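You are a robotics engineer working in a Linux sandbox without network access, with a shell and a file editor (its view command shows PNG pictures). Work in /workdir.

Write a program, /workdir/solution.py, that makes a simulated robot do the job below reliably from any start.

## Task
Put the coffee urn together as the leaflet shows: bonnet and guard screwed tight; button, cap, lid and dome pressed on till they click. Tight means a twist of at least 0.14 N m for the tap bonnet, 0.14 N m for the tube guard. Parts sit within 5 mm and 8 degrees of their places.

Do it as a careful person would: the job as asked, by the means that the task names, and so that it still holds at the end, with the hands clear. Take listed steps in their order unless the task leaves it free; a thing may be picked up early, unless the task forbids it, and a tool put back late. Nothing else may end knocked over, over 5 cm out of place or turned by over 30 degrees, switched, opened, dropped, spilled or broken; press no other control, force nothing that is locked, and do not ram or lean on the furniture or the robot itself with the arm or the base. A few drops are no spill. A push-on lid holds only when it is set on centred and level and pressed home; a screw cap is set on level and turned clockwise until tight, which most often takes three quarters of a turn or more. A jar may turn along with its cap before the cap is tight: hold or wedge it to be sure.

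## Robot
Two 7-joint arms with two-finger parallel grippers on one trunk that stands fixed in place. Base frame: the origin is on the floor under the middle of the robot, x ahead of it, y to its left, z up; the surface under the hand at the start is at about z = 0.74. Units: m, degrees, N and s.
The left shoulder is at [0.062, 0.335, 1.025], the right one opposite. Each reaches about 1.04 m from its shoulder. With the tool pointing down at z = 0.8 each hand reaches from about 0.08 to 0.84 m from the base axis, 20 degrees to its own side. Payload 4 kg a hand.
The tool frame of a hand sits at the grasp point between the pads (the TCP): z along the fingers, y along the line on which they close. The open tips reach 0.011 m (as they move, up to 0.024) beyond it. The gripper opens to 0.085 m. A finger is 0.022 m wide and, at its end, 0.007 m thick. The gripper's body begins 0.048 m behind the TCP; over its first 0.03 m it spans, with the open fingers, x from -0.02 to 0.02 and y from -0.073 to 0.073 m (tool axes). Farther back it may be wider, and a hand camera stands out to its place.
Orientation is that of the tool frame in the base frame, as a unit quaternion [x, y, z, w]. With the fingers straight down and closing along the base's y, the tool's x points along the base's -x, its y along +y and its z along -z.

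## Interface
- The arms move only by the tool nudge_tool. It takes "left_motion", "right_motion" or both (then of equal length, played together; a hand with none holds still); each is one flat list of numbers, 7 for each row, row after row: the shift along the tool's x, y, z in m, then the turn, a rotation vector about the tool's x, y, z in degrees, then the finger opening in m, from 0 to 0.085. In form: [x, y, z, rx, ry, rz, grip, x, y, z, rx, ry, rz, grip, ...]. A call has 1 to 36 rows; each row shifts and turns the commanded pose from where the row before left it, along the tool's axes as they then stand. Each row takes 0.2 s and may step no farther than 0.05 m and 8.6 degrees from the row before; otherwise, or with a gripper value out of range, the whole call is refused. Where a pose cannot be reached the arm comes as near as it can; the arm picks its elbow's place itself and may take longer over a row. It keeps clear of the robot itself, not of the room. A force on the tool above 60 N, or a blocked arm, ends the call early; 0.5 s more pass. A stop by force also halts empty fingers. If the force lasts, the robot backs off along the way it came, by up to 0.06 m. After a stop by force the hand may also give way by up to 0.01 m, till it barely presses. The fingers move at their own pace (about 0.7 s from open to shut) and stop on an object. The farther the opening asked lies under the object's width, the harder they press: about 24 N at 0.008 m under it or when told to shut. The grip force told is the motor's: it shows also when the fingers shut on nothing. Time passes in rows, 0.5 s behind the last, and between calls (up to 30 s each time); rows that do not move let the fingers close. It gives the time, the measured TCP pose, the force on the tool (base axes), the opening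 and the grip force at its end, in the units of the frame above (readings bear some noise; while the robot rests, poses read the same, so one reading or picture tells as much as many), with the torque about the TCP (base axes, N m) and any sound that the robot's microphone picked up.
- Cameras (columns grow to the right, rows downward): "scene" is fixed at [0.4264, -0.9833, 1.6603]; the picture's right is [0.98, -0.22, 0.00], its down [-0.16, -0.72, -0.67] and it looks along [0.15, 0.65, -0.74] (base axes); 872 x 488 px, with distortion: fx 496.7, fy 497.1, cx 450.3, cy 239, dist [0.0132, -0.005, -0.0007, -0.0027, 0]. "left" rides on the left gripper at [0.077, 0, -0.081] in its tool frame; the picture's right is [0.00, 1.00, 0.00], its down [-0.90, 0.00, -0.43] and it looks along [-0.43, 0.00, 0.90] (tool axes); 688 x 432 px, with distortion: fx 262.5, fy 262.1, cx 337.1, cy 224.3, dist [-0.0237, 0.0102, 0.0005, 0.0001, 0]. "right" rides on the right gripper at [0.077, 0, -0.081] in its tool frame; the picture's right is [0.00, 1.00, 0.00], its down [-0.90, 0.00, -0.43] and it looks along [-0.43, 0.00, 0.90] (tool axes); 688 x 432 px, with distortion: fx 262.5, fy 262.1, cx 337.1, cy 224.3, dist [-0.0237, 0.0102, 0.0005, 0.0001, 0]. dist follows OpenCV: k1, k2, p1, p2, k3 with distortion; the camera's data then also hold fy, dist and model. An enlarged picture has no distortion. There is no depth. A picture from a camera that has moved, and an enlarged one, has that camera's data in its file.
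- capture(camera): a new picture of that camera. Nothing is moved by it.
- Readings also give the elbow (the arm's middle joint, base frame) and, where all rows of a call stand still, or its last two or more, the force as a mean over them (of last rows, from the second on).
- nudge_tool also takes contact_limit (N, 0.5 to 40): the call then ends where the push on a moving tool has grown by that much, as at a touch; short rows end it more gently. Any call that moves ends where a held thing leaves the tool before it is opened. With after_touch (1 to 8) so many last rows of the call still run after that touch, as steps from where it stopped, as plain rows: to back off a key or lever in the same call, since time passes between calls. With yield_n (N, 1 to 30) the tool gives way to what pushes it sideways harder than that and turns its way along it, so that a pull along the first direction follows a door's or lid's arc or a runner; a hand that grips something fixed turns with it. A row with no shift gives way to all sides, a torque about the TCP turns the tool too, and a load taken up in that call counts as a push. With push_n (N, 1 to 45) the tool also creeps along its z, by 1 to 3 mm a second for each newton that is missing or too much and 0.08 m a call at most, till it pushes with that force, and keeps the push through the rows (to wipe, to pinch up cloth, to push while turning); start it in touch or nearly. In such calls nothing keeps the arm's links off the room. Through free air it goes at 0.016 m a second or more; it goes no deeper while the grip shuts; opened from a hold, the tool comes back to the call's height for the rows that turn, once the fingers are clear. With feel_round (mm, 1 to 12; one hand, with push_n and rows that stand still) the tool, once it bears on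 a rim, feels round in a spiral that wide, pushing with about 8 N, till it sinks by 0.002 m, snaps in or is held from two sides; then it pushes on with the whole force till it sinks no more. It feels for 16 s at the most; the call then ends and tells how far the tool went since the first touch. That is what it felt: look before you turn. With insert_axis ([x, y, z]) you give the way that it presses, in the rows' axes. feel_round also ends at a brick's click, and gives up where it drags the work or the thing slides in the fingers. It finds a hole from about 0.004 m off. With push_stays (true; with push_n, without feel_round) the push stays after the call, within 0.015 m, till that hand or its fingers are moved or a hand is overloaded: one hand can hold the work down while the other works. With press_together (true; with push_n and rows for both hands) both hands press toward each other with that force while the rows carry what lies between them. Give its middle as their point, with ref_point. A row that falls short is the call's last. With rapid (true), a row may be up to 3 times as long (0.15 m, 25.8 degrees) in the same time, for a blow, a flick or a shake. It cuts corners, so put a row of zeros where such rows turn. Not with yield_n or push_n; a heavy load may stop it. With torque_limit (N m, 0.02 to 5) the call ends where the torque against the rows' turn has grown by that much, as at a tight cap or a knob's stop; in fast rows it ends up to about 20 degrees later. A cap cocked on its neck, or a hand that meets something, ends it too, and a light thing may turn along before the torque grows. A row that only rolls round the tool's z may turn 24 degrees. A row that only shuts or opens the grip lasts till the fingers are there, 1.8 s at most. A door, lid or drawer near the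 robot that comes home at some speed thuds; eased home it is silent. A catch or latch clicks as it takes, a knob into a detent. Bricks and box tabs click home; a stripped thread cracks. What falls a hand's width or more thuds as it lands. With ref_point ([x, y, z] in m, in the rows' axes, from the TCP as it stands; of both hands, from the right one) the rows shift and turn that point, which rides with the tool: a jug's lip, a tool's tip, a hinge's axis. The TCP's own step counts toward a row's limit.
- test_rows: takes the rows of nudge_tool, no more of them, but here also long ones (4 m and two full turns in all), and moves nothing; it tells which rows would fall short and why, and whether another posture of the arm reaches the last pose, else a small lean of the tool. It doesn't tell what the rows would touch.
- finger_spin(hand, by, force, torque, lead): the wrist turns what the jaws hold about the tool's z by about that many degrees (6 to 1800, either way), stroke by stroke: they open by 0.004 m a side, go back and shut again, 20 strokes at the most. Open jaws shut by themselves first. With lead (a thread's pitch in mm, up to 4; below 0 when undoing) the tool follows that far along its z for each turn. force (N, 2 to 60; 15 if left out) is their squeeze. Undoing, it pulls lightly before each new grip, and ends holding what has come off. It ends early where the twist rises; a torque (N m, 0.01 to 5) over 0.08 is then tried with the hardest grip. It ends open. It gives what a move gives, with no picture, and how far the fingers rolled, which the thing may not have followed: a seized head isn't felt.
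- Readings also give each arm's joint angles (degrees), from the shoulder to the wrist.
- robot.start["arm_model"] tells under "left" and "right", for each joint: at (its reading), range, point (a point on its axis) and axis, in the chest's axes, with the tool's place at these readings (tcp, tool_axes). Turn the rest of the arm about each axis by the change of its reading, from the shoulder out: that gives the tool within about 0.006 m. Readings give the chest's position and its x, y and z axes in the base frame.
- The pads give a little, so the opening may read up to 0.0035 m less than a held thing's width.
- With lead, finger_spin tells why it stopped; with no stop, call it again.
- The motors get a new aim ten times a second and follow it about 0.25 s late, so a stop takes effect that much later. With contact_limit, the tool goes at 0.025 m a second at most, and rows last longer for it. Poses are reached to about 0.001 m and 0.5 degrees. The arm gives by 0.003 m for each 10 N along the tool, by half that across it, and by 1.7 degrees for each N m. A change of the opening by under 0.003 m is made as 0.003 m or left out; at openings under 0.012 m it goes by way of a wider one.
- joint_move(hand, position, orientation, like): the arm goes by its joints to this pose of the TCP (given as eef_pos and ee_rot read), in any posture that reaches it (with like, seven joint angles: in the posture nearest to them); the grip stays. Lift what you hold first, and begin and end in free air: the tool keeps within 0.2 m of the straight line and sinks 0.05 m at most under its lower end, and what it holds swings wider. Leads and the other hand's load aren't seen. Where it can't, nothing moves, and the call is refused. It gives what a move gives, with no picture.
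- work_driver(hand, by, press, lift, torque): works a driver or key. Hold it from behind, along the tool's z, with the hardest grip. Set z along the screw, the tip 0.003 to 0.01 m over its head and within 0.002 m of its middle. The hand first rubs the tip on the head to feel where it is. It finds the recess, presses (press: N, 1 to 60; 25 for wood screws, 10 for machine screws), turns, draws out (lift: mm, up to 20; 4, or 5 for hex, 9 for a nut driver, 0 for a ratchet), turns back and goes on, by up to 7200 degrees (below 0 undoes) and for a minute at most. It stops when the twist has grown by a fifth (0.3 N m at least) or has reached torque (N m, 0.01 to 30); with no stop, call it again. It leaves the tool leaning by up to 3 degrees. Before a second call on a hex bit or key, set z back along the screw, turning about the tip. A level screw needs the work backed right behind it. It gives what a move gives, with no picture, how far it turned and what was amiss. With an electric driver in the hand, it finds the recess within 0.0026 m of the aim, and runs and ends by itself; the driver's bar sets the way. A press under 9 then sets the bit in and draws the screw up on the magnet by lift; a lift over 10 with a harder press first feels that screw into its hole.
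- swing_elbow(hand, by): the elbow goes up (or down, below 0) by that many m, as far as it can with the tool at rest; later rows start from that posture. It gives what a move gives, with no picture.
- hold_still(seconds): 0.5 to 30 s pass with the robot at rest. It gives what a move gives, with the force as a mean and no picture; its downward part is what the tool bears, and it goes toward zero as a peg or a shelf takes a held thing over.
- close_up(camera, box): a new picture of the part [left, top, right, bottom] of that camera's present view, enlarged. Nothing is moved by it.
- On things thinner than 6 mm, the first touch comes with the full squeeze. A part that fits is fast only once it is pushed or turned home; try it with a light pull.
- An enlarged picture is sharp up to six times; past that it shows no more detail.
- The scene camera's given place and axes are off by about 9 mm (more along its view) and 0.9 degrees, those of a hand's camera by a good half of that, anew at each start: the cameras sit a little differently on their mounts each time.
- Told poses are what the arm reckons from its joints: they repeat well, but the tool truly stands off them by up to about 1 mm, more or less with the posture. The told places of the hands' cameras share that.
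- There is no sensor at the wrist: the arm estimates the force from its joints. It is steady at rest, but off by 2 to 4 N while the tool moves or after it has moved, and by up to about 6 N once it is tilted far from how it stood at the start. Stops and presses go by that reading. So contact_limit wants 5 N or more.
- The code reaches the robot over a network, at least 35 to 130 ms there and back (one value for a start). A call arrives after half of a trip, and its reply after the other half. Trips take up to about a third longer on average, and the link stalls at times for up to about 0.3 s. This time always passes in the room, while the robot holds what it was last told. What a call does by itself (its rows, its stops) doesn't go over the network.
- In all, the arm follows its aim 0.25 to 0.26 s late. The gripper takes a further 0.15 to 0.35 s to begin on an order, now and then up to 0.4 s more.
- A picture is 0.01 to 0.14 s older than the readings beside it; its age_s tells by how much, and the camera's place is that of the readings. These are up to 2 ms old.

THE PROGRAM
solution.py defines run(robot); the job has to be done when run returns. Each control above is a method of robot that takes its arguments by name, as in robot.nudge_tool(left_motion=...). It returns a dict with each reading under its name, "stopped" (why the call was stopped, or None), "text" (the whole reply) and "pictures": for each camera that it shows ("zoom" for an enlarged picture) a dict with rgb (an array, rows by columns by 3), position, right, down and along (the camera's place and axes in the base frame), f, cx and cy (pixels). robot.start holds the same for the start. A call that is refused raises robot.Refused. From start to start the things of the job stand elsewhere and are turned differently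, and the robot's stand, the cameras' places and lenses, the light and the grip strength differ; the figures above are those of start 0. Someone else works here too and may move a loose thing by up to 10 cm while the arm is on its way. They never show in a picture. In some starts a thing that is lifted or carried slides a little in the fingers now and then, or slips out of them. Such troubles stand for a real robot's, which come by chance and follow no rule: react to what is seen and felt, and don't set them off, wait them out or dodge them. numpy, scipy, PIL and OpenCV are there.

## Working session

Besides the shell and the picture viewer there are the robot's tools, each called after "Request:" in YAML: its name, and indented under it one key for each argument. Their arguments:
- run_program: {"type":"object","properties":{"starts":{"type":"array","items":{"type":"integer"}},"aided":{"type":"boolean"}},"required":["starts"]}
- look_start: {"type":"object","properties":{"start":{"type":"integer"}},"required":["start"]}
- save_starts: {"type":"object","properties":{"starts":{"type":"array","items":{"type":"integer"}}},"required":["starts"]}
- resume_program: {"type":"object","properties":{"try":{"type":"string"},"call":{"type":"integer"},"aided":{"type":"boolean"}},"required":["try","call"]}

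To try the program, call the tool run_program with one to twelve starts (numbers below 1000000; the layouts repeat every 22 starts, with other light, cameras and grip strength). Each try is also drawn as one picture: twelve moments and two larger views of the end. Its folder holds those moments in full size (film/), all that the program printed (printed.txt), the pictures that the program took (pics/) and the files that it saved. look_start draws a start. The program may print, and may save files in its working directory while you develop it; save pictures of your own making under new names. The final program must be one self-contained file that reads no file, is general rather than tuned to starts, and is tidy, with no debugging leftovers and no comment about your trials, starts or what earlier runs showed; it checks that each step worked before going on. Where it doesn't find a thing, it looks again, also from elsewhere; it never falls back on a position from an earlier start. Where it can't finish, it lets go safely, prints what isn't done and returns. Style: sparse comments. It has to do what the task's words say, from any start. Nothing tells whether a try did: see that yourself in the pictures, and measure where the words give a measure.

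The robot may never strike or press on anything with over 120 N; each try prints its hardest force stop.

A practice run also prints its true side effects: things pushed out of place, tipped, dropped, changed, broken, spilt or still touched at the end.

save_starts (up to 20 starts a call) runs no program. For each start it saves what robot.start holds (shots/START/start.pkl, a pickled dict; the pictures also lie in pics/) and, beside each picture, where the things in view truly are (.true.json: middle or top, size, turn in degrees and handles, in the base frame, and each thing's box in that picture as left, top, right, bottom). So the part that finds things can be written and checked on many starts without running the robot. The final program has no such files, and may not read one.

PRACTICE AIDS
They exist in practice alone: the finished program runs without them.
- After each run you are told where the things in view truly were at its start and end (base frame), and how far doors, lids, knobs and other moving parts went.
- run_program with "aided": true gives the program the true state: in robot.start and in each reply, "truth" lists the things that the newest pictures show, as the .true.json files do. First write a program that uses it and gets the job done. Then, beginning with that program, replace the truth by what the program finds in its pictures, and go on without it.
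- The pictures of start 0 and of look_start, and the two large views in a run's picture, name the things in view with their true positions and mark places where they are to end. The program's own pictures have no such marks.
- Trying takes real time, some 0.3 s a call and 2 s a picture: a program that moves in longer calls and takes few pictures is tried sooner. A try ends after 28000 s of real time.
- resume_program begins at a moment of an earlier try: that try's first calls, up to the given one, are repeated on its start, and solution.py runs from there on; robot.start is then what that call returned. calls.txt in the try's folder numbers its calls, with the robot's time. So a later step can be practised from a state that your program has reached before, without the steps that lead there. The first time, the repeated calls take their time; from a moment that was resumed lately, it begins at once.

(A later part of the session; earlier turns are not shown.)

Request:
run_program:
  starts: [127,128,129,130,131,132,133,134]

```text
start 127: the program ran to its end; ended at 1021 s after 693 calls; force stops 0; side effects: none; picture: runs/056_start127/film.png
truly, at the start (base frame, m): urn body middle [0.737, -0.173, 0.842], turned 84.0 degrees; tap plunger middle [0.579, -0.635, 0.765], turned 145.0 degrees; sight tube middle [0.566, -0.436, 0.787], turned -106.0 degrees; pump stem middle [0.695, -0.349, 0.804], turned 84.0 degrees; spacer sleeve middle [0.537, -0.269, 0.75], turned 138.0 degrees; coffee basket middle [0.493, -0.033, 0.76], turned 0.0 degrees; spreader plate middle [0.737, 0.109, 0.749], turned 101.0 degrees; tap bonnet middle [0.497, -0.331, 0.747], turned -57.0 degrees; tap button middle [0.73, -0.53, 0.749], turned -113.0 degrees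; tube guard middle [0.56, -0.54, 0.752], turned -122.0 degrees; guard cap middle [0.49, -0.483, 0.747], turned -113.0 degrees; urn lid middle [0.503, 0.195, 0.76], turned -26.0 degrees; lid dome middle [0.541, -0.203, 0.754], turned 11.0 degrees; tube holder middle [0.566, -0.436, 0.751], turned -106.0 degrees
truly, at the end (base frame, m): urn body middle [0.72, -0.175, 0.842], turned 80.0 degrees; sight tube middle [0.778, -0.184, 0.878], turned -166.0 degrees; pump stem middle [0.667, -0.166, 0.872], turned 85.0 degrees; spacer sleeve middle [0.667, -0.166, 0.871], turned 47.0 degrees; coffee basket middle [0.667, -0.166, 0.901], turned -45.0 degrees; spreader plate middle [0.668, -0.165, 0.93], turned 83.0 degrees; tap bonnet middle [0.837, -0.194, 0.843], turned 42.0 degrees; tap button middle [0.837, -0.194, 0.867], turned -131.0 degrees; tube guard middle [0.778, -0.185, 0.88], turned 13.0 degrees; guard cap middle [0.778, -0.185, 0.924], turned -6.0 degrees; urn lid middle [0.667, -0.166, 0.958], turned -76.0 degrees; lid dome middle [0.667, -0.166, 0.983], turned -79.0 degrees; tube holder middle [0.566, -0.436, 0.751], turned -106.0 degrees
Trying again: the basket is not where it was.
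The urn is together.

start 128: the program ran to its end; ended at 824 s after 531 calls; force stops 0; side effects: none; picture: runs/056_start128/film.png
truly, at the start (base frame, m): urn body middle [0.63, -0.15, 0.842], turned -90.0 degrees; tap plunger middle [0.518, -0.45, 0.765], turned -5.0 degrees; sight tube middle [0.716, -0.397, 0.787], turned -117.0 degrees; pump stem middle [0.613, -0.369, 0.804], turned -93.0 degrees; spacer sleeve middle [0.754, -0.322, 0.75], turned 34.0 degrees; coffee basket middle [0.73, 0.061, 0.76], turned -173.0 degrees; spreader plate middle [0.759, 0.246, 0.749], turned -78.0 degrees; tap bonnet middle [0.597, -0.292, 0.747], turned -49.0 degrees; tap button middle [0.567, -0.541, 0.749], turned -140.0 degrees; tube guard middle [0.45, -0.514, 0.752], turned 153.0 degrees; guard cap middle [0.709, -0.507, 0.747], turned 149.0 degrees; urn lid middle [0.503, 0.104, 0.76], turned -31.0 degrees; lid dome middle [0.437, -0.247, 0.754], turned -5.0 degrees; tube holder middle [0.716, -0.397, 0.751], turned -117.0 degrees
truly, at the end (base frame, m): urn body middle [0.625, -0.151, 0.842], turned -92.0 degrees; tap plunger middle [0.507, -0.146, 0.843], turned 45.0 degrees; sight tube middle [0.567, -0.149, 0.878], turned -107.0 degrees; pump stem middle [0.679, -0.153, 0.872], turned -73.0 degrees; coffee basket middle [0.679, -0.152, 0.901], turned -173.0 degrees; spreader plate middle [0.679, -0.152, 0.93], turned -49.0 degrees; tap bonnet middle [0.507, -0.146, 0.843], turned 4.0 degrees; tap button middle [0.507, -0.146, 0.867], turned -96.0 degrees; tube guard middle [0.567, -0.149, 0.88], turned -57.0 degrees; guard cap middle [0.567, -0.149, 0.924], turned -175.0 degrees; urn lid middle [0.678, -0.153, 0.958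], turned -74.0 degrees; lid dome middle [0.678, -0.153, 0.983], turned -107.0 degrees
The urn is together.

start 129: the program ran to its end; ended at 877 s after 579 calls; force stops 0; side effects: none; picture: runs/056_start129/film.png
truly, at the start (base frame, m): urn body middle [0.613, -0.151, 0.842], turned 84.0 degrees; tap plunger middle [0.833, -0.207, 0.765], turned 72.0 degrees; sight tube middle [0.669, -0.523, 0.787], turned -100.0 degrees; pump stem middle [0.648, -0.612, 0.804], turned 111.0 degrees; spacer sleeve middle [0.583, -0.342, 0.75], turned -13.0 degrees; coffee basket middle [0.762, 0.061, 0.76], turned -94.0 degrees; spreader plate middle [0.749, 0.264, 0.749], turned -34.0 degrees; tap bonnet middle [0.665, -0.392, 0.747], turned -90.0 degrees; tap button middle [0.508, -0.298, 0.749], turned 134.0 degrees; tube guard middle [0.78, -0.436, 0.752], turned 128.0 degrees; guard cap middle [0.5, -0.546, 0.747], turned 124.0 degrees; urn lid middle [0.544, 0.159, 0.76], turned -83.0 degrees; lid dome middle [0.521, -0.368, 0.754], turned -113.0 degrees; tube holder middle [0.669, -0.523, 0.751], turned -100.0 degrees
truly, at the end (base frame, m): urn body middle [0.615, -0.15, 0.842], turned 84.0 degrees; sight tube middle [0.673, -0.156, 0.878], turned -82.0 degrees; pump stem middle [0.562, -0.145, 0.872], turned 157.0 degrees; spacer sleeve middle [0.563, -0.146, 0.871], turned 16.0 degrees; coffee basket middle [0.563, -0.146, 0.901], turned -110.0 degrees; spreader plate middle [0.562, -0.145, 0.93], turned -68.0 degrees; tap bonnet middle [0.734, -0.162, 0.843], turned -110.0 degrees; tap button middle [0.733, -0.161, 0.867], turned 69.0 degrees; tube guard middle [0.674, -0.156, 0.88], turned -86.0 degrees; guard cap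 middle [0.674, -0.156, 0.924], turned 166.0 degrees; urn lid middle [0.562, -0.145, 0.958], turned -110.0 degrees; lid dome middle [0.562, -0.145, 0.983], turned -88.0 degrees
The urn is together.

start 130: the program ran to its end; ended at 918 s after 570 calls; force stops 0; side effects: none; picture: runs/056_start130/film.png
truly, at the start (base frame, m): urn body middle [0.535, -0.114, 0.842], turned -175.0 degrees; tap plunger middle [0.533, -0.384, 0.765], turned -122.0 degrees; sight tube middle [0.734, -0.322, 0.787], turned -91.0 degrees; pump stem middle [0.616, -0.372, 0.804], turned -19.0 degrees; spacer sleeve middle [0.625, -0.303, 0.75], turned -161.0 degrees; coffee basket middle [0.749, 0.154, 0.76], turned -49.0 degrees; spreader plate middle [0.741, 0.344, 0.749], turned 82.0 degrees; tap bonnet middle [0.676, -0.292, 0.747], turned 88.0 degrees; tap button middle [0.437, -0.372, 0.749], turned -177.0 degrees; tube guard middle [0.501, -0.307, 0.752], turned 1.0 degrees; guard cap middle [0.599, -0.431, 0.747], turned 11.0 degrees; urn lid middle [0.537, 0.322, 0.76], turned 62.0 degrees; lid dome middle [0.707, -0.111, 0.754], turned 106.0 degrees; tube holder middle [0.734, -0.322, 0.751], turned -91.0 degrees
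truly, at the end (base frame, m): urn body middle [0.534, -0.11, 0.842], turned -175.0 degrees; sight tube middle [0.529, -0.051, 0.878], turned -1.0 degrees; coffee basket middle [0.538, -0.163, 0.901], turned 178.0 degrees; spreader plate middle [0.537, -0.163, 0.93], turned 35.0 degrees; tap bonnet middle [0.524, 0.009, 0.843], turned 152.0 degrees; tap button middle [0.525, 0.009, 0.867], turned -134.0 degrees; tube guard middle [0.529, -0.051, 0.88], turned 36.0 degrees; guard cap middle [0.529, -0.051, 0.924], turned 98.0 degrees; urn lid middle [0.538, -0.163, 0.958], turned -60.0 degrees; lid dome middle [0.538, -0.163, 0.983], turned 107.0 degrees
The urn is together.

start 131: the program ran to its end; ended at 906 s after 580 calls; force stops 0; side effects: none; picture: runs/056_start131/film.png
truly, at the start (base frame, m): urn body middle [0.601, -0.058, 0.842], turned -93.0 degrees; tap plunger middle [0.478, 0.112, 0.765], turned -136.0 degrees; sight tube middle [0.636, -0.287, 0.787], turned -95.0 degrees; pump stem middle [0.638, -0.42, 0.804], turned -113.0 degrees; spacer sleeve middle [0.658, -0.217, 0.75], turned 137.0 degrees; coffee basket middle [0.725, 0.174, 0.76], turned 3.0 degrees; spreader plate middle [0.749, 0.365, 0.749], turned 26.0 degrees; tap bonnet middle [0.387, -0.489, 0.747], turned 48.0 degrees; tap button middle [0.539, -0.228, 0.749], turned 89.0 degrees; tube guard middle [0.386, -0.143, 0.752], turned 34.0 degrees; guard cap middle [0.58, -0.494, 0.747], turned 169.0 degrees; urn lid middle [0.475, 0.28, 0.76], turned 123.0 degrees; lid dome middle [0.594, 0.088, 0.754], turned -52.0 degrees; tube holder middle [0.636, -0.287, 0.751], turned -95.0 degrees
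truly, at the end (base frame, m): urn body middle [0.599, -0.058, 0.842], turned -94.0 degrees; tap plunger middle [0.48, -0.049, 0.843], turned -150.0 degrees; sight tube middle [0.54, -0.054, 0.878], turned -100.0 degrees; pump stem middle [0.652, -0.062, 0.872], turned -35.0 degrees; spacer sleeve middle [0.653, -0.062, 0.871], turned 120.0 degrees; coffee basket middle [0.653, -0.062, 0.901], turned -58.0 degrees; spreader plate middle [0.653, -0.062, 0.93], turned -56.0 degrees; tap bonnet middle [0.48, -0.049, 0.843], turned 107.0 degrees; tap button middle [0.48, -0.049, 0.867], turned 110.0 degrees; tube guard middle [0.54, -0.054, 0.88], turned 31.0 degrees; guard cap middle [0.54, -0.054, 0.924], turned -140.0 degrees; urn lid middle [0.652, -0.062, 0.958], turned 170.0 degrees; lid dome middle [0.652, -0.062, 0.983], turned -28.0 degrees; tube holder middle [0.636, -0.287, 0.751], turned -95.0 degrees
Trying again: the cap slipped out of the fingers.
Trying again: the cap slipped out of the fingers.
The urn is together.

start 132: the program ran to its end; ended at 1147 s after 682 calls; force stops 0; side effects: none; picture: runs/056_start132/film.png
truly, at the start (base frame, m): urn body middle [0.642, -0.22, 0.842], turned 96.0 degrees; tap plunger middle [0.48, 0.033, 0.765], turned -32.0 degrees; sight tube middle [0.742, -0.58, 0.787], turned -103.0 degrees; pump stem middle [0.545, -0.441, 0.804], turned 113.0 degrees; spacer sleeve middle [0.526, -0.592, 0.75], turned 69.0 degrees; coffee basket middle [0.711, 0.008, 0.76], turned -75.0 degrees; spreader plate middle [0.751, 0.188, 0.749], turned 33.0 degrees; tap bonnet middle [0.659, -0.413, 0.747], turned -20.0 degrees; tap button middle [0.518, -0.501, 0.749], turned 1.0 degrees;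 tube guard middle [0.429, -0.183, 0.752], turned 114.0 degrees; guard cap middle [0.425, -0.385, 0.747], turned 116.0 degrees; urn lid middle [0.51, 0.166, 0.76], turned 11.0 degrees; lid dome middle [0.531, -0.017, 0.754], turned 85.0 degrees
truly, at the end (base frame, m): urn body middle [0.643, -0.216, 0.842], turned 93.0 degrees; tap plunger middle [0.762, -0.21, 0.843], turned -5.0 degrees; sight tube middle [0.702, -0.213, 0.878], turned -79.0 degrees; pump stem middle [0.59, -0.219, 0.872], turned 139.0 degrees; coffee basket middle [0.59, -0.22, 0.901], turned -98.0 degrees; spreader plate middle [0.59, -0.22, 0.93], turned 68.0 degrees; tap bonnet middle [0.762, -0.21, 0.843], turned 49.0 degrees; tap button middle [0.762, -0.21, 0.867], turned -29.0 degrees; tube guard middle [0.702, -0.213, 0.88], turned 39.0 degrees; guard cap middle [0.702, -0.213, 0.924], turned 29.0 degrees; urn lid middle [0.59, -0.219, 0.958], turned -26.0 degrees; lid dome middle [0.59, -0.219, 0.983], turned 91.0 degrees
Trying again: the guard slipped out of the fingers.
Trying again: the dome slipped out of the fingers.
Trying again: the dome slipped out of the fingers.
Trying again: the dome is not where it was.
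The urn is together.

start 133: the program ran to its end; ended at 859 s after 568 calls; force stops 0; side effects: none; picture: runs/056_start133/film.png
truly, at the start (base frame, m): urn body middle [0.686, -0.174, 0.842], turned -83.0 degrees; tap plunger middle [0.754, -0.346, 0.765], turned 158.0 degrees; sight tube middle [0.603, -0.343, 0.787], turned -104.0 degrees; pump stem middle [0.501, -0.365, 0.804], turned 14.0 degrees; spacer sleeve middle [0.707, -0.366, 0.75], turned 68.0 degrees; coffee basket middle [0.674, 0.106, 0.76], turned -102.0 degrees; spreader plate middle [0.923, 0.215, 0.749], turned 113.0 degrees; tap bonnet middle [0.624, -0.457, 0.747], turned 44.0 degrees; tap button middle [0.476, -0.187, 0.749], turned -148.0 degrees; tube guard middle [0.522, 0.04, 0.752], turned 176.0 degrees; guard cap middle [0.683, -0.432, 0.747], turned 123.0 degrees; urn lid middle [0.613, 0.353, 0.76], turned -44.0 degrees; lid dome middle [0.653, -0.017, 0.754], turned 62.0 degrees; tube holder middle [0.603, -0.343, 0.751], turned -104.0 degrees
truly, at the end (base frame, m): urn body middle [0.683, -0.176, 0.842], turned -83.0 degrees; tap plunger middle [0.565, -0.19, 0.843], turned 99.0 degrees; sight tube middle [0.625, -0.183, 0.878], turned -88.0 degrees; pump stem middle [0.736, -0.169, 0.872], turned 92.0 degrees; spacer sleeve middle [0.737, -0.169, 0.871], turned 72.0 degrees; coffee basket middle [0.737, -0.169, 0.901], turned -139.0 degrees; spreader plate middle [0.737, -0.17, 0.93], turned 79.0 degrees; tap bonnet middle [0.565, -0.19, 0.843], turned 94.0 degrees; tap button middle [0.565, -0.19, 0.867], turned -166.0 degrees; tube guard middle [0.625, -0.183, 0.88], turned 136.0 degrees; guard cap middle [0.625, -0.183, 0.924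], turned 147.0 degrees; urn lid middle [0.736, -0.169, 0.958], turned -123.0 degrees; lid dome middle [0.736, -0.169, 0.983], turned 92.0 degrees; tube holder middle [0.603, -0.343, 0.751], turned -104.0 degrees
Trying again: the lid is not where it was.
The urn is together.

start 134: the program ran to its end; ended at 807 s after 517 calls; force stops 0; side effects: none; picture: runs/056_start134/film.png
truly, at the start (base frame, m): urn body middle [0.595, -0.092, 0.842], turned -81.0 degrees; tap plunger middle [0.506, -0.265, 0.765], turned -104.0 degrees; sight tube middle [0.602, -0.303, 0.787], turned -81.0 degrees; pump stem middle [0.449, -0.518, 0.804], turned 118.0 degrees; spacer sleeve middle [0.388, -0.155, 0.75], turned -118.0 degrees; coffee basket middle [0.649, 0.12, 0.76], turned 5.0 degrees; spreader plate middle [0.675, 0.386, 0.749], turned -153.0 degrees; tap bonnet middle [0.576, -0.375, 0.747], turned -142.0 degrees; tap button middle [0.401, -0.307, 0.749], turned 23.0 degrees; tube guard middle [0.541, 0.111, 0.752], turned 88.0 degrees; guard cap middle [0.596, -0.436, 0.747], turned 119.0 degrees; urn lid middle [0.472, 0.396, 0.76], turned -68.0 degrees; lid dome middle [0.381, 0.036, 0.754], turned -62.0 degrees; tube holder middle [0.602, -0.303, 0.751], turned -81.0 degrees
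truly, at the end (base frame, m): urn body middle [0.589, -0.095, 0.842], turned -82.0 degrees; tap plunger middle [0.471, -0.111, 0.843], turned -69.0 degrees; sight tube middle [0.531, -0.103, 0.878], turned -73.0 degrees; spacer sleeve middle [0.641, -0.087, 0.871], turned -56.0 degrees; coffee basket middle [0.643, -0.088, 0.901], turned 49.0 degrees; spreader plate middle [0.643, -0.088, 0.93], turned -134.0 degrees; tap bonnet middle [0.471, -0.111, 0.843], turned -107.0 degrees; tap button middle [0.471, -0.111, 0.867], turned 77.0 degrees; tube guard middle [0.53, -0.103, 0.88], turned 40.0 degrees; guard cap middle [0.53, -0.103, 0.924], turned 157.0 degrees; urn lid middle [0.641, -0.087, 0.958], turned -38.0 degrees; lid dome middle [0.641, -0.087, 0.983], turned 2.0 degrees; tube holder middle [0.601, -0.303, 0.751], turned -81.0 degrees
The urn is together.
```

Request:
run_program:
  starts: [135,136,137,138,139,140,141,142]

```text
start 135: the program ran to its end; ended at 832 s after 534 calls; force stops 0; side effects: none; picture: runs/057_start135/film.png
truly, at the start (base frame, m): urn body middle [0.532, -0.239, 0.842], turned -85.0 degrees; tap plunger middle [0.659, -0.46, 0.765], turned 127.0 degrees; sight tube middle [0.539, -0.494, 0.787], turned -59.0 degrees; pump stem middle [0.679, -0.396, 0.804], turned 102.0 degrees; spacer sleeve middle [0.477, -0.499, 0.75], turned 100.0 degrees; coffee basket middle [0.656, -0.034, 0.76], turned 91.0 degrees; spreader plate middle [0.77, 0.191, 0.749], turned 168.0 degrees; tap bonnet middle [0.403, -0.579, 0.747], turned 156.0 degrees; tap button middle [0.545, -0.574, 0.749], turned -117.0 degrees; tube guard middle [0.402, -0.441, 0.752], turned -111.0 degrees; guard cap middle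 [0.465, -0.612, 0.747], turned 54.0 degrees; urn lid middle [0.452, 0.139, 0.76], turned -125.0 degrees; lid dome middle [0.431, -0.051, 0.754], turned -57.0 degrees; tube holder middle [0.539, -0.494, 0.751], turned -59.0 degrees
truly, at the end (base frame, m): urn body middle [0.53, -0.242, 0.842], turned -86.0 degrees; tap plunger middle [0.412, -0.25, 0.843], turned 137.0 degrees; sight tube middle [0.471, -0.246, 0.878], turned -29.0 degrees; spacer sleeve middle [0.583, -0.239, 0.871], turned 130.0 degrees; coffee basket middle [0.584, -0.239, 0.901], turned 76.0 degrees; spreader plate middle [0.583, -0.239, 0.93], turned 168.0 degrees; tap bonnet middle [0.412, -0.25, 0.843], turned -126.0 degrees; tap button middle [0.412, -0.25, 0.867], turned -77.0 degrees; tube guard middle [0.472, -0.246, 0.88], turned -79.0 degrees; guard cap middle [0.472, -0.246, 0.924], turned 101.0 degrees; urn lid middle [0.583, -0.238, 0.958], turned 178.0 degrees; lid dome middle [0.583, -0.238, 0.983], turned -85.0 degrees; tube holder middle [0.539, -0.494, 0.751], turned -59.0 degrees
The urn is together.

start 136: the program ran to its end; ended at 859 s after 528 calls; force stops 0; side effects: none; picture: runs/057_start136/film.png
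truly, at the start (base frame, m): urn body middle [0.58, -0.05, 0.842], turned -90.0 degrees; tap plunger middle [0.389, 0.062, 0.765], turned -100.0 degrees; sight tube middle [0.668, -0.364, 0.787], turned -68.0 degrees; pump stem middle [0.565, -0.242, 0.804], turned 37.0 degrees; spacer sleeve middle [0.461, -0.388, 0.75], turned 93.0 degrees; coffee basket middle [0.738, 0.172, 0.76], turned 107.0 degrees; spreader plate middle [0.63, 0.359, 0.749], turned 82.0 degrees; tap bonnet middle [0.672, -0.258, 0.747], turned -95.0 degrees; tap button middle [0.455, -0.207, 0.749], turned 115.0 degrees; tube guard middle [0.54, -0.488, 0.752], turned -64.0 degrees; guard cap middle [0.542, -0.355, 0.747], turned -140.0 degrees; urn lid middle [0.472, 0.293, 0.76], turned 177.0 degrees; lid dome middle [0.387, -0.093, 0.754], turned -17.0 degrees; tube holder middle [0.668, -0.364, 0.751], turned -68.0 degrees; leaflet middle [0.892, -0.342, 0.873], turned -88.0 degrees
truly, at the end (base frame, m): urn body middle [0.578, -0.051, 0.842], turned -92.0 degrees; tap plunger middle [0.459, -0.046, 0.843], turned -116.0 degrees; sight tube middle [0.519, -0.049, 0.878], turned -65.0 degrees; pump stem middle [0.631, -0.053, 0.872], turned 22.0 degrees; spacer sleeve middle [0.631, -0.052, 0.871], turned -120.0 degrees; coffee basket middle [0.63, -0.053, 0.901], turned 80.0 degrees; spreader plate middle [0.63, -0.053, 0.93], turned -12.0 degrees; tap bonnet middle [0.459, -0.046, 0.843], turned -66.0 degrees; tap button middle [0.459, -0.046, 0.867], turned 132.0 degrees; tube guard middle [0.519, -0.048, 0.88], turned 142.0 degrees; guard cap middle [0.519, -0.048, 0.924], turned -105.0 degrees; urn lid middle [0.631, -0.053, 0.958], turned -138.0 degrees; lid dome middle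 [0.631, -0.053, 0.983], turned -73.0 degrees; tube holder middle [0.668, -0.364, 0.751], turned -68.0 degrees
The urn is together.

start 137: the program ran to its end; ended at 879 s after 561 calls; force stops 0; side effects: none; picture: runs/057_start137/film.png
truly, at the start (base frame, m): urn body middle [0.62, -0.09, 0.842], turned 94.0 degrees; tap plunger middle [0.542, -0.329, 0.765], turned 26.0 degrees; sight tube middle [0.542, -0.409, 0.787], turned -93.0 degrees; pump stem middle [0.406, -0.103, 0.804], turned -109.0 degrees; spacer sleeve middle [0.684, -0.4, 0.75], turned 133.0 degrees; coffee basket middle [0.63, 0.135, 0.76], turned -122.0 degrees; spreader plate middle [0.666, 0.332, 0.749], turned 14.0 degrees; tap bonnet middle [0.475, -0.258, 0.747], turned 10.0 degrees; tap button middle [0.681, -0.477, 0.749], turned 141.0 degrees; tube guard middle [0.646, -0.344, 0.752], turned -95.0 degrees; guard cap middle [0.416, -0.196, 0.747], turned -68.0 degrees; urn lid middle [0.414, 0.317, 0.76], turned 141.0 degrees; lid dome middle [0.435, 0.057, 0.754], turned -10.0 degrees; tube holder middle [0.542, -0.409, 0.751], turned -93.0 degrees
truly, at the end (base frame, m): urn body middle [0.623, -0.087, 0.842], turned 94.0 degrees; tap plunger middle [0.742, -0.078, 0.843], turned -14.0 degrees; pump stem middle [0.57, -0.091, 0.872], turned -134.0 degrees; coffee basket middle [0.57, -0.091, 0.901], turned -98.0 degrees; spreader plate middle [0.57, -0.091, 0.93], turned 20.0 degrees; tap bonnet middle [0.741, -0.078, 0.843], turned 125.0 degrees; tap button middle [0.742, -0.078, 0.867], turned -110.0 degrees; tube guard middle [0.681, -0.083, 0.88], turned -142.0 degrees; guard cap middle [0.681, -0.083, 0.924], turned -172.0 degrees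; urn lid middle [0.57, -0.091, 0.958], turned 1.0 degrees; lid dome middle [0.57, -0.091, 0.983], turned -31.0 degrees; tube holder middle [0.542, -0.409, 0.751], turned -93.0 degrees
The urn is together.

start 138: the program ran to its end; ended at 805 s after 508 calls; force stops 0; side effects: none; picture: runs/057_start138/film.png
truly, at the start (base frame, m): urn body middle [0.62, -0.262, 0.842], turned -96.0 degrees; tap plunger middle [0.493, -0.434, 0.765], turned -37.0 degrees; sight tube middle [0.683, -0.552, 0.787], turned -106.0 degrees; pump stem middle [0.441, -0.387, 0.804], turned 98.0 degrees; spacer sleeve middle [0.412, -0.288, 0.75], turned 168.0 degrees; coffee basket middle [0.612, -0.031, 0.76], turned -78.0 degrees; spreader plate middle [0.635, 0.173, 0.749], turned -52.0 degrees; tap bonnet middle [0.644, -0.624, 0.747], turned -172.0 degrees; tap button middle [0.729, -0.48, 0.749], turned -160.0 degrees; tube guard middle [0.49, -0.677, 0.752], turned 124.0 degrees; guard cap middle [0.567, -0.527, 0.747], turned -72.0 degrees; urn lid middle [0.455, 0.188, 0.76], turned 86.0 degrees; lid dome middle [0.377, -0.069, 0.754], turned -177.0 degrees; tube holder middle [0.683, -0.552, 0.751], turned -106.0 degrees
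truly, at the end (base frame, m): urn body middle [0.617, -0.264, 0.842], turned -97.0 degrees; tap plunger middle [0.499, -0.251, 0.843], turned 10.0 degrees; sight tube middle [0.559, -0.257, 0.878], turned -93.0 degrees; pump stem middle [0.669, -0.271, 0.872], turned 37.0 degrees; spacer sleeve middle [0.67, -0.27, 0.871], turned -81.0 degrees; coffee basket middle [0.67, -0.271, 0.901], turned -105.0 degrees; spreader plate middle [0.669, -0.27, 0.93], turned -87.0 degrees; tap bonnet middle [0.499, -0.25, 0.843], turned -114.0 degrees; tap button middle [0.499, -0.251, 0.867], turned -92.0 degrees; tube guard middle [0.558, -0.257, 0.88], turned 112.0 degrees; guard cap middle [0.558, -0.257, 0.924], turned -43.0 degrees; urn lid middle [0.669, -0.27, 0.958], turned 39.0 degrees; lid dome middle [0.669, -0.27, 0.983], turned 44.0 degrees
The urn is together.

start 139: the program ran to its end; ended at 860 s after 540 calls; force stops 0; side effects: none; picture: runs/057_start139/film.png
truly, at the start (base frame, m): urn body middle [0.691, -0.149, 0.842], turned -93.0 degrees; tap plunger middle [0.578, -0.415, 0.765], turned 136.0 degrees; sight tube middle [0.605, -0.497, 0.787], turned -55.0 degrees; pump stem middle [0.504, -0.196, 0.804], turned -146.0 degrees; spacer sleeve middle [0.687, -0.341, 0.75], turned 5.0 degrees; coffee basket middle [0.748, 0.088, 0.76], turned -114.0 degrees; spreader plate middle [0.742, 0.275, 0.749], turned 47.0 degrees; tap bonnet middle [0.493, -0.377, 0.747], turned -151.0 degrees; tap button middle [0.444, -0.216, 0.749], turned 87.0 degrees; tube guard middle [0.451, -0.503, 0.752], turned 20.0 degrees; guard cap middle [0.696, -0.437, 0.747], turned -154.0 degrees; urn lid middle [0.495, 0.234, 0.76],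 turned -85.0 degrees; lid dome middle [0.623, 0.013, 0.754], turned 101.0 degrees; tube holder middle [0.605, -0.497, 0.751], turned -55.0 degrees
truly, at the end (base frame, m): urn body middle [0.685, -0.15, 0.842], turned -96.0 degrees; tap plunger middle [0.567, -0.139, 0.843], turned 176.0 degrees; sight tube middle [0.626, -0.144, 0.878], turned -32.0 degrees; pump stem middle [0.739, -0.155, 0.872], turned -88.0 degrees; spacer sleeve middle [0.739, -0.155, 0.871], turned -40.0 degrees; coffee basket middle [0.738, -0.154, 0.901], turned -131.0 degrees; spreader plate middle [0.738, -0.155, 0.93], turned -6.0 degrees; tap bonnet middle [0.567, -0.139, 0.843], turned -111.0 degrees; tap button middle [0.567, -0.139, 0.867], turned 121.0 degrees; tube guard middle [0.626, -0.144, 0.88], turned 121.0 degrees; guard cap middle [0.626, -0.144, 0.924], turned -126.0 degrees; urn lid middle [0.738, -0.155, 0.958], turned -152.0 degrees; lid dome middle [0.738, -0.155, 0.983], turned 129.0 degrees; tube holder middle [0.606, -0.498, 0.751], turned -55.0 degrees
Trying again: the spreader is not where it was.
The urn is together.

start 140: the program ran to its end; ended at 1154 s after 722 calls; force stops 0; side effects: none; picture: runs/057_start140/film.png
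truly, at the start (base frame, m): urn body middle [0.623, -0.081, 0.842], turned -98.0 degrees; tap plunger middle [0.494, 0.108, 0.765], turned 49.0 degrees; sight tube middle [0.607, -0.352, 0.787], turned -92.0 degrees; pump stem middle [0.782, -0.393, 0.804], turned 174.0 degrees; spacer sleeve middle [0.588, -0.449, 0.75], turned -82.0 degrees; coffee basket middle [0.715, 0.138, 0.76], turned 104.0 degrees; spreader plate middle [0.801, 0.346, 0.749], turned -133.0 degrees; tap bonnet middle [0.547, -0.303, 0.747], turned -88.0 degrees; tap button middle [0.695, -0.49, 0.749], turned 148.0 degrees; tube guard middle [0.712, -0.313, 0.752], turned 27.0 degrees; guard cap middle [0.435, -0.12, 0.747], turned -23.0 degrees; urn lid middle [0.474, 0.322, 0.76], turned 130.0 degrees; lid dome middle [0.426, 0.064, 0.754], turned -39.0 degrees; tube holder middle [0.607, -0.352, 0.751], turned -92.0 degrees
truly, at the end (base frame, m): urn body middle [0.619, -0.085, 0.842], turned -102.0 degrees; tap plunger middle [0.503, -0.061, 0.843], turned 33.0 degrees; sight tube middle [0.562, -0.074, 0.878], turned -94.0 degrees; pump stem middle [0.672, -0.096, 0.872], turned -165.0 degrees; spacer sleeve middle [0.673, -0.095, 0.871], turned 13.0 degrees; coffee basket middle [0.673, -0.095, 0.901], turned 39.0 degrees; spreader plate middle [0.672, -0.095, 0.93], turned -169.0 degrees; tap bonnet middle [0.503, -0.061, 0.843], turned -68.0 degrees; tap button middle [0.503, -0.061, 0.867], turned -168.0 degrees; tube guard middle [0.562, -0.073, 0.88], turned 131.0 degrees; guard cap middle [0.562, -0.073, 0.924], turned 5.0 degrees; urn lid middle [0.672, -0.096, 0.958], turned 21.0 degrees; lid dome middle [0.672, -0.096, 0.983], turned -144.0 degrees; tube holder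 middle [0.607, -0.352, 0.751], turned -92.0 degrees
Trying again: the cap slipped out of the fingers.
Trying again: the cap is not where it was.
Trying again: the sleeve slipped out of the fingers.
Trying again: the spreader is not where it was.
Trying again: the spreader slipped out of the fingers.
Trying again: the spreader slipped out of the fingers.
The urn is together.

start 141: the program ran to its end; ended at 955 s after 569 calls; force stops 0; side effects: none; picture: runs/057_start141/film.png
truly, at the start (base frame, m): urn body middle [0.577, -0.069, 0.842], turned -91.0 degrees; tap plunger middle [0.562, -0.28, 0.765], turned 13.0 degrees; sight tube middle [0.712, -0.381, 0.787], turned -99.0 degrees; pump stem middle [0.541, -0.232, 0.804], turned 98.0 degrees; spacer sleeve middle [0.554, -0.362, 0.75], turned -168.0 degrees; coffee basket middle [0.718, 0.155, 0.76], turned 89.0 degrees; spreader plate middle [0.654, 0.317, 0.749], turned 38.0 degrees; tap bonnet middle [0.426, -0.297, 0.747], turned -70.0 degrees; tap button middle [0.443, -0.35, 0.749], turned 10.0 degrees; tube guard middle [0.492, -0.477, 0.752], turned -56.0 degrees; guard cap middle [0.628, -0.326, 0.747], turned 20.0 degrees; urn lid middle [0.428, 0.271, 0.76], turned 52.0 degrees; lid dome middle [0.398, 0.072, 0.754], turned -94.0 degrees; tube holder middle [0.712, -0.381, 0.751], turned -99.0 degrees
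truly, at the end (base frame, m): urn body middle [0.573, -0.071, 0.842], turned -92.0 degrees; tap plunger middle [0.455, -0.067, 0.843], turned 83.0 degrees; sight tube middle [0.515, -0.069, 0.878], turned -95.0 degrees; pump stem middle [0.627, -0.074, 0.872], turned 65.0 degrees; spacer sleeve middle [0.627, -0.073, 0.871], turned -159.0 degrees; coffee basket middle [0.627, -0.074, 0.901], turned 29.0 degrees; spreader plate middle [0.627, -0.074, 0.93], turned 75.0 degrees; tap bonnet middle [0.455, -0.067, 0.843], turned -43.0 degrees; tap button middle [0.455, -0.067, 0.867], turned 62.0 degrees; tube guard middle [0.515, -0.069, 0.88], turned 138.0 degrees; guard cap middle [0.515, -0.069, 0.924], turned 49.0 degrees; urn lid middle [0.627, -0.073, 0.958], turned 101.0 degrees; lid dome middle [0.627, -0.073, 0.983], turned 165.0 degrees
Trying again: the plunger slipped out of the fingers.
Trying again: the bonnet is not where it was.
Trying again: the right hand finds no free way.
The urn is together.

start 142: the program ran to its end; ended at 898 s after 588 calls; force stops 0; side effects: none; picture: runs/057_start142/film.png
truly, at the start (base frame, m): urn body middle [0.638, -0.055, 0.842], turned 92.0 degrees; tap plunger middle [0.475, -0.459, 0.765], turned -60.0 degrees; sight tube middle [0.616, -0.309, 0.787], turned -123.0 degrees; pump stem middle [0.567, -0.212, 0.804], turned -30.0 degrees; spacer sleeve middle [0.693, -0.238, 0.75], turned 69.0 degrees; coffee basket middle [0.856, 0.152, 0.76], turned -6.0 degrees; spreader plate middle [0.779, 0.396, 0.749], turned -36.0 degrees; tap bonnet middle [0.445, -0.36, 0.747], turned 153.0 degrees; tap button middle [0.792, -0.482, 0.749], turned -81.0 degrees; tube guard middle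 [0.656, -0.417, 0.752], turned 86.0 degrees; guard cap middle [0.588, -0.535, 0.747], turned -85.0 degrees; urn lid middle [0.508, 0.225, 0.76], turned 46.0 degrees; lid dome middle [0.416, -0.008, 0.754], turned 56.0 degrees; tube holder middle [0.616, -0.309, 0.751], turned -123.0 degrees
truly, at the end (base frame, m): urn body middle [0.643, -0.054, 0.842], turned 93.0 degrees; tap plunger middle [0.762, -0.049, 0.843], turned -96.0 degrees; sight tube middle [0.702, -0.051, 0.878], turned -161.0 degrees; pump stem middle [0.59, -0.056, 0.872], turned -46.0 degrees; coffee basket middle [0.591, -0.057, 0.901], turned -29.0 degrees; spreader plate middle [0.59, -0.057, 0.93], turned -78.0 degrees; tap bonnet middle [0.762, -0.049, 0.843], turned -91.0 degrees; tap button middle [0.762, -0.049, 0.867], turned -77.0 degrees; tube guard middle [0.702, -0.051, 0.88], turned 153.0 degrees; guard cap middle [0.702, -0.051, 0.924], turned -100.0 degrees; urn lid middle [0.59, -0.056, 0.958], turned -66.0 degrees; lid dome middle [0.59, -0.056, 0.983], turned 41.0 degrees; tube holder middle [0.616, -0.309, 0.751], turned -123.0 degrees
Trying again: the bonnet is not where it was.
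The urn is together.
```

```bash
cd /workdir; awk '{if(NR>1 && $2-p>7.5) printf "%s(%s +%.0f %s) ", $1,$2,$2-p,$4; p=$2}' runs/057_start141/calls.txt; echo; awk '{if(NR>1 && $2-p>7.5) printf "%s(%s +%.0f %s) ", $1,$2,$2-p,$4; p=$2}' runs/055_start119/calls.txt
```

```text
35(66.8 +22 nudge_tool) 70(129.3 +9 nudge_tool) 270(482.1 +17 nudge_tool) 435(761.4 +8 nudge_tool) 467(812.9 +8 nudge_tool) 
35(68.0 +21 nudge_tool) 105(186.6 +8 nudge_tool) 114(220.2 +9 nudge_tool) 160(295.9 +9 joint_move) 272(489.0 +9 nudge_tool) 381(676.2 +8 nudge_tool) 412(727.2 +8 nudge_tool) 
```

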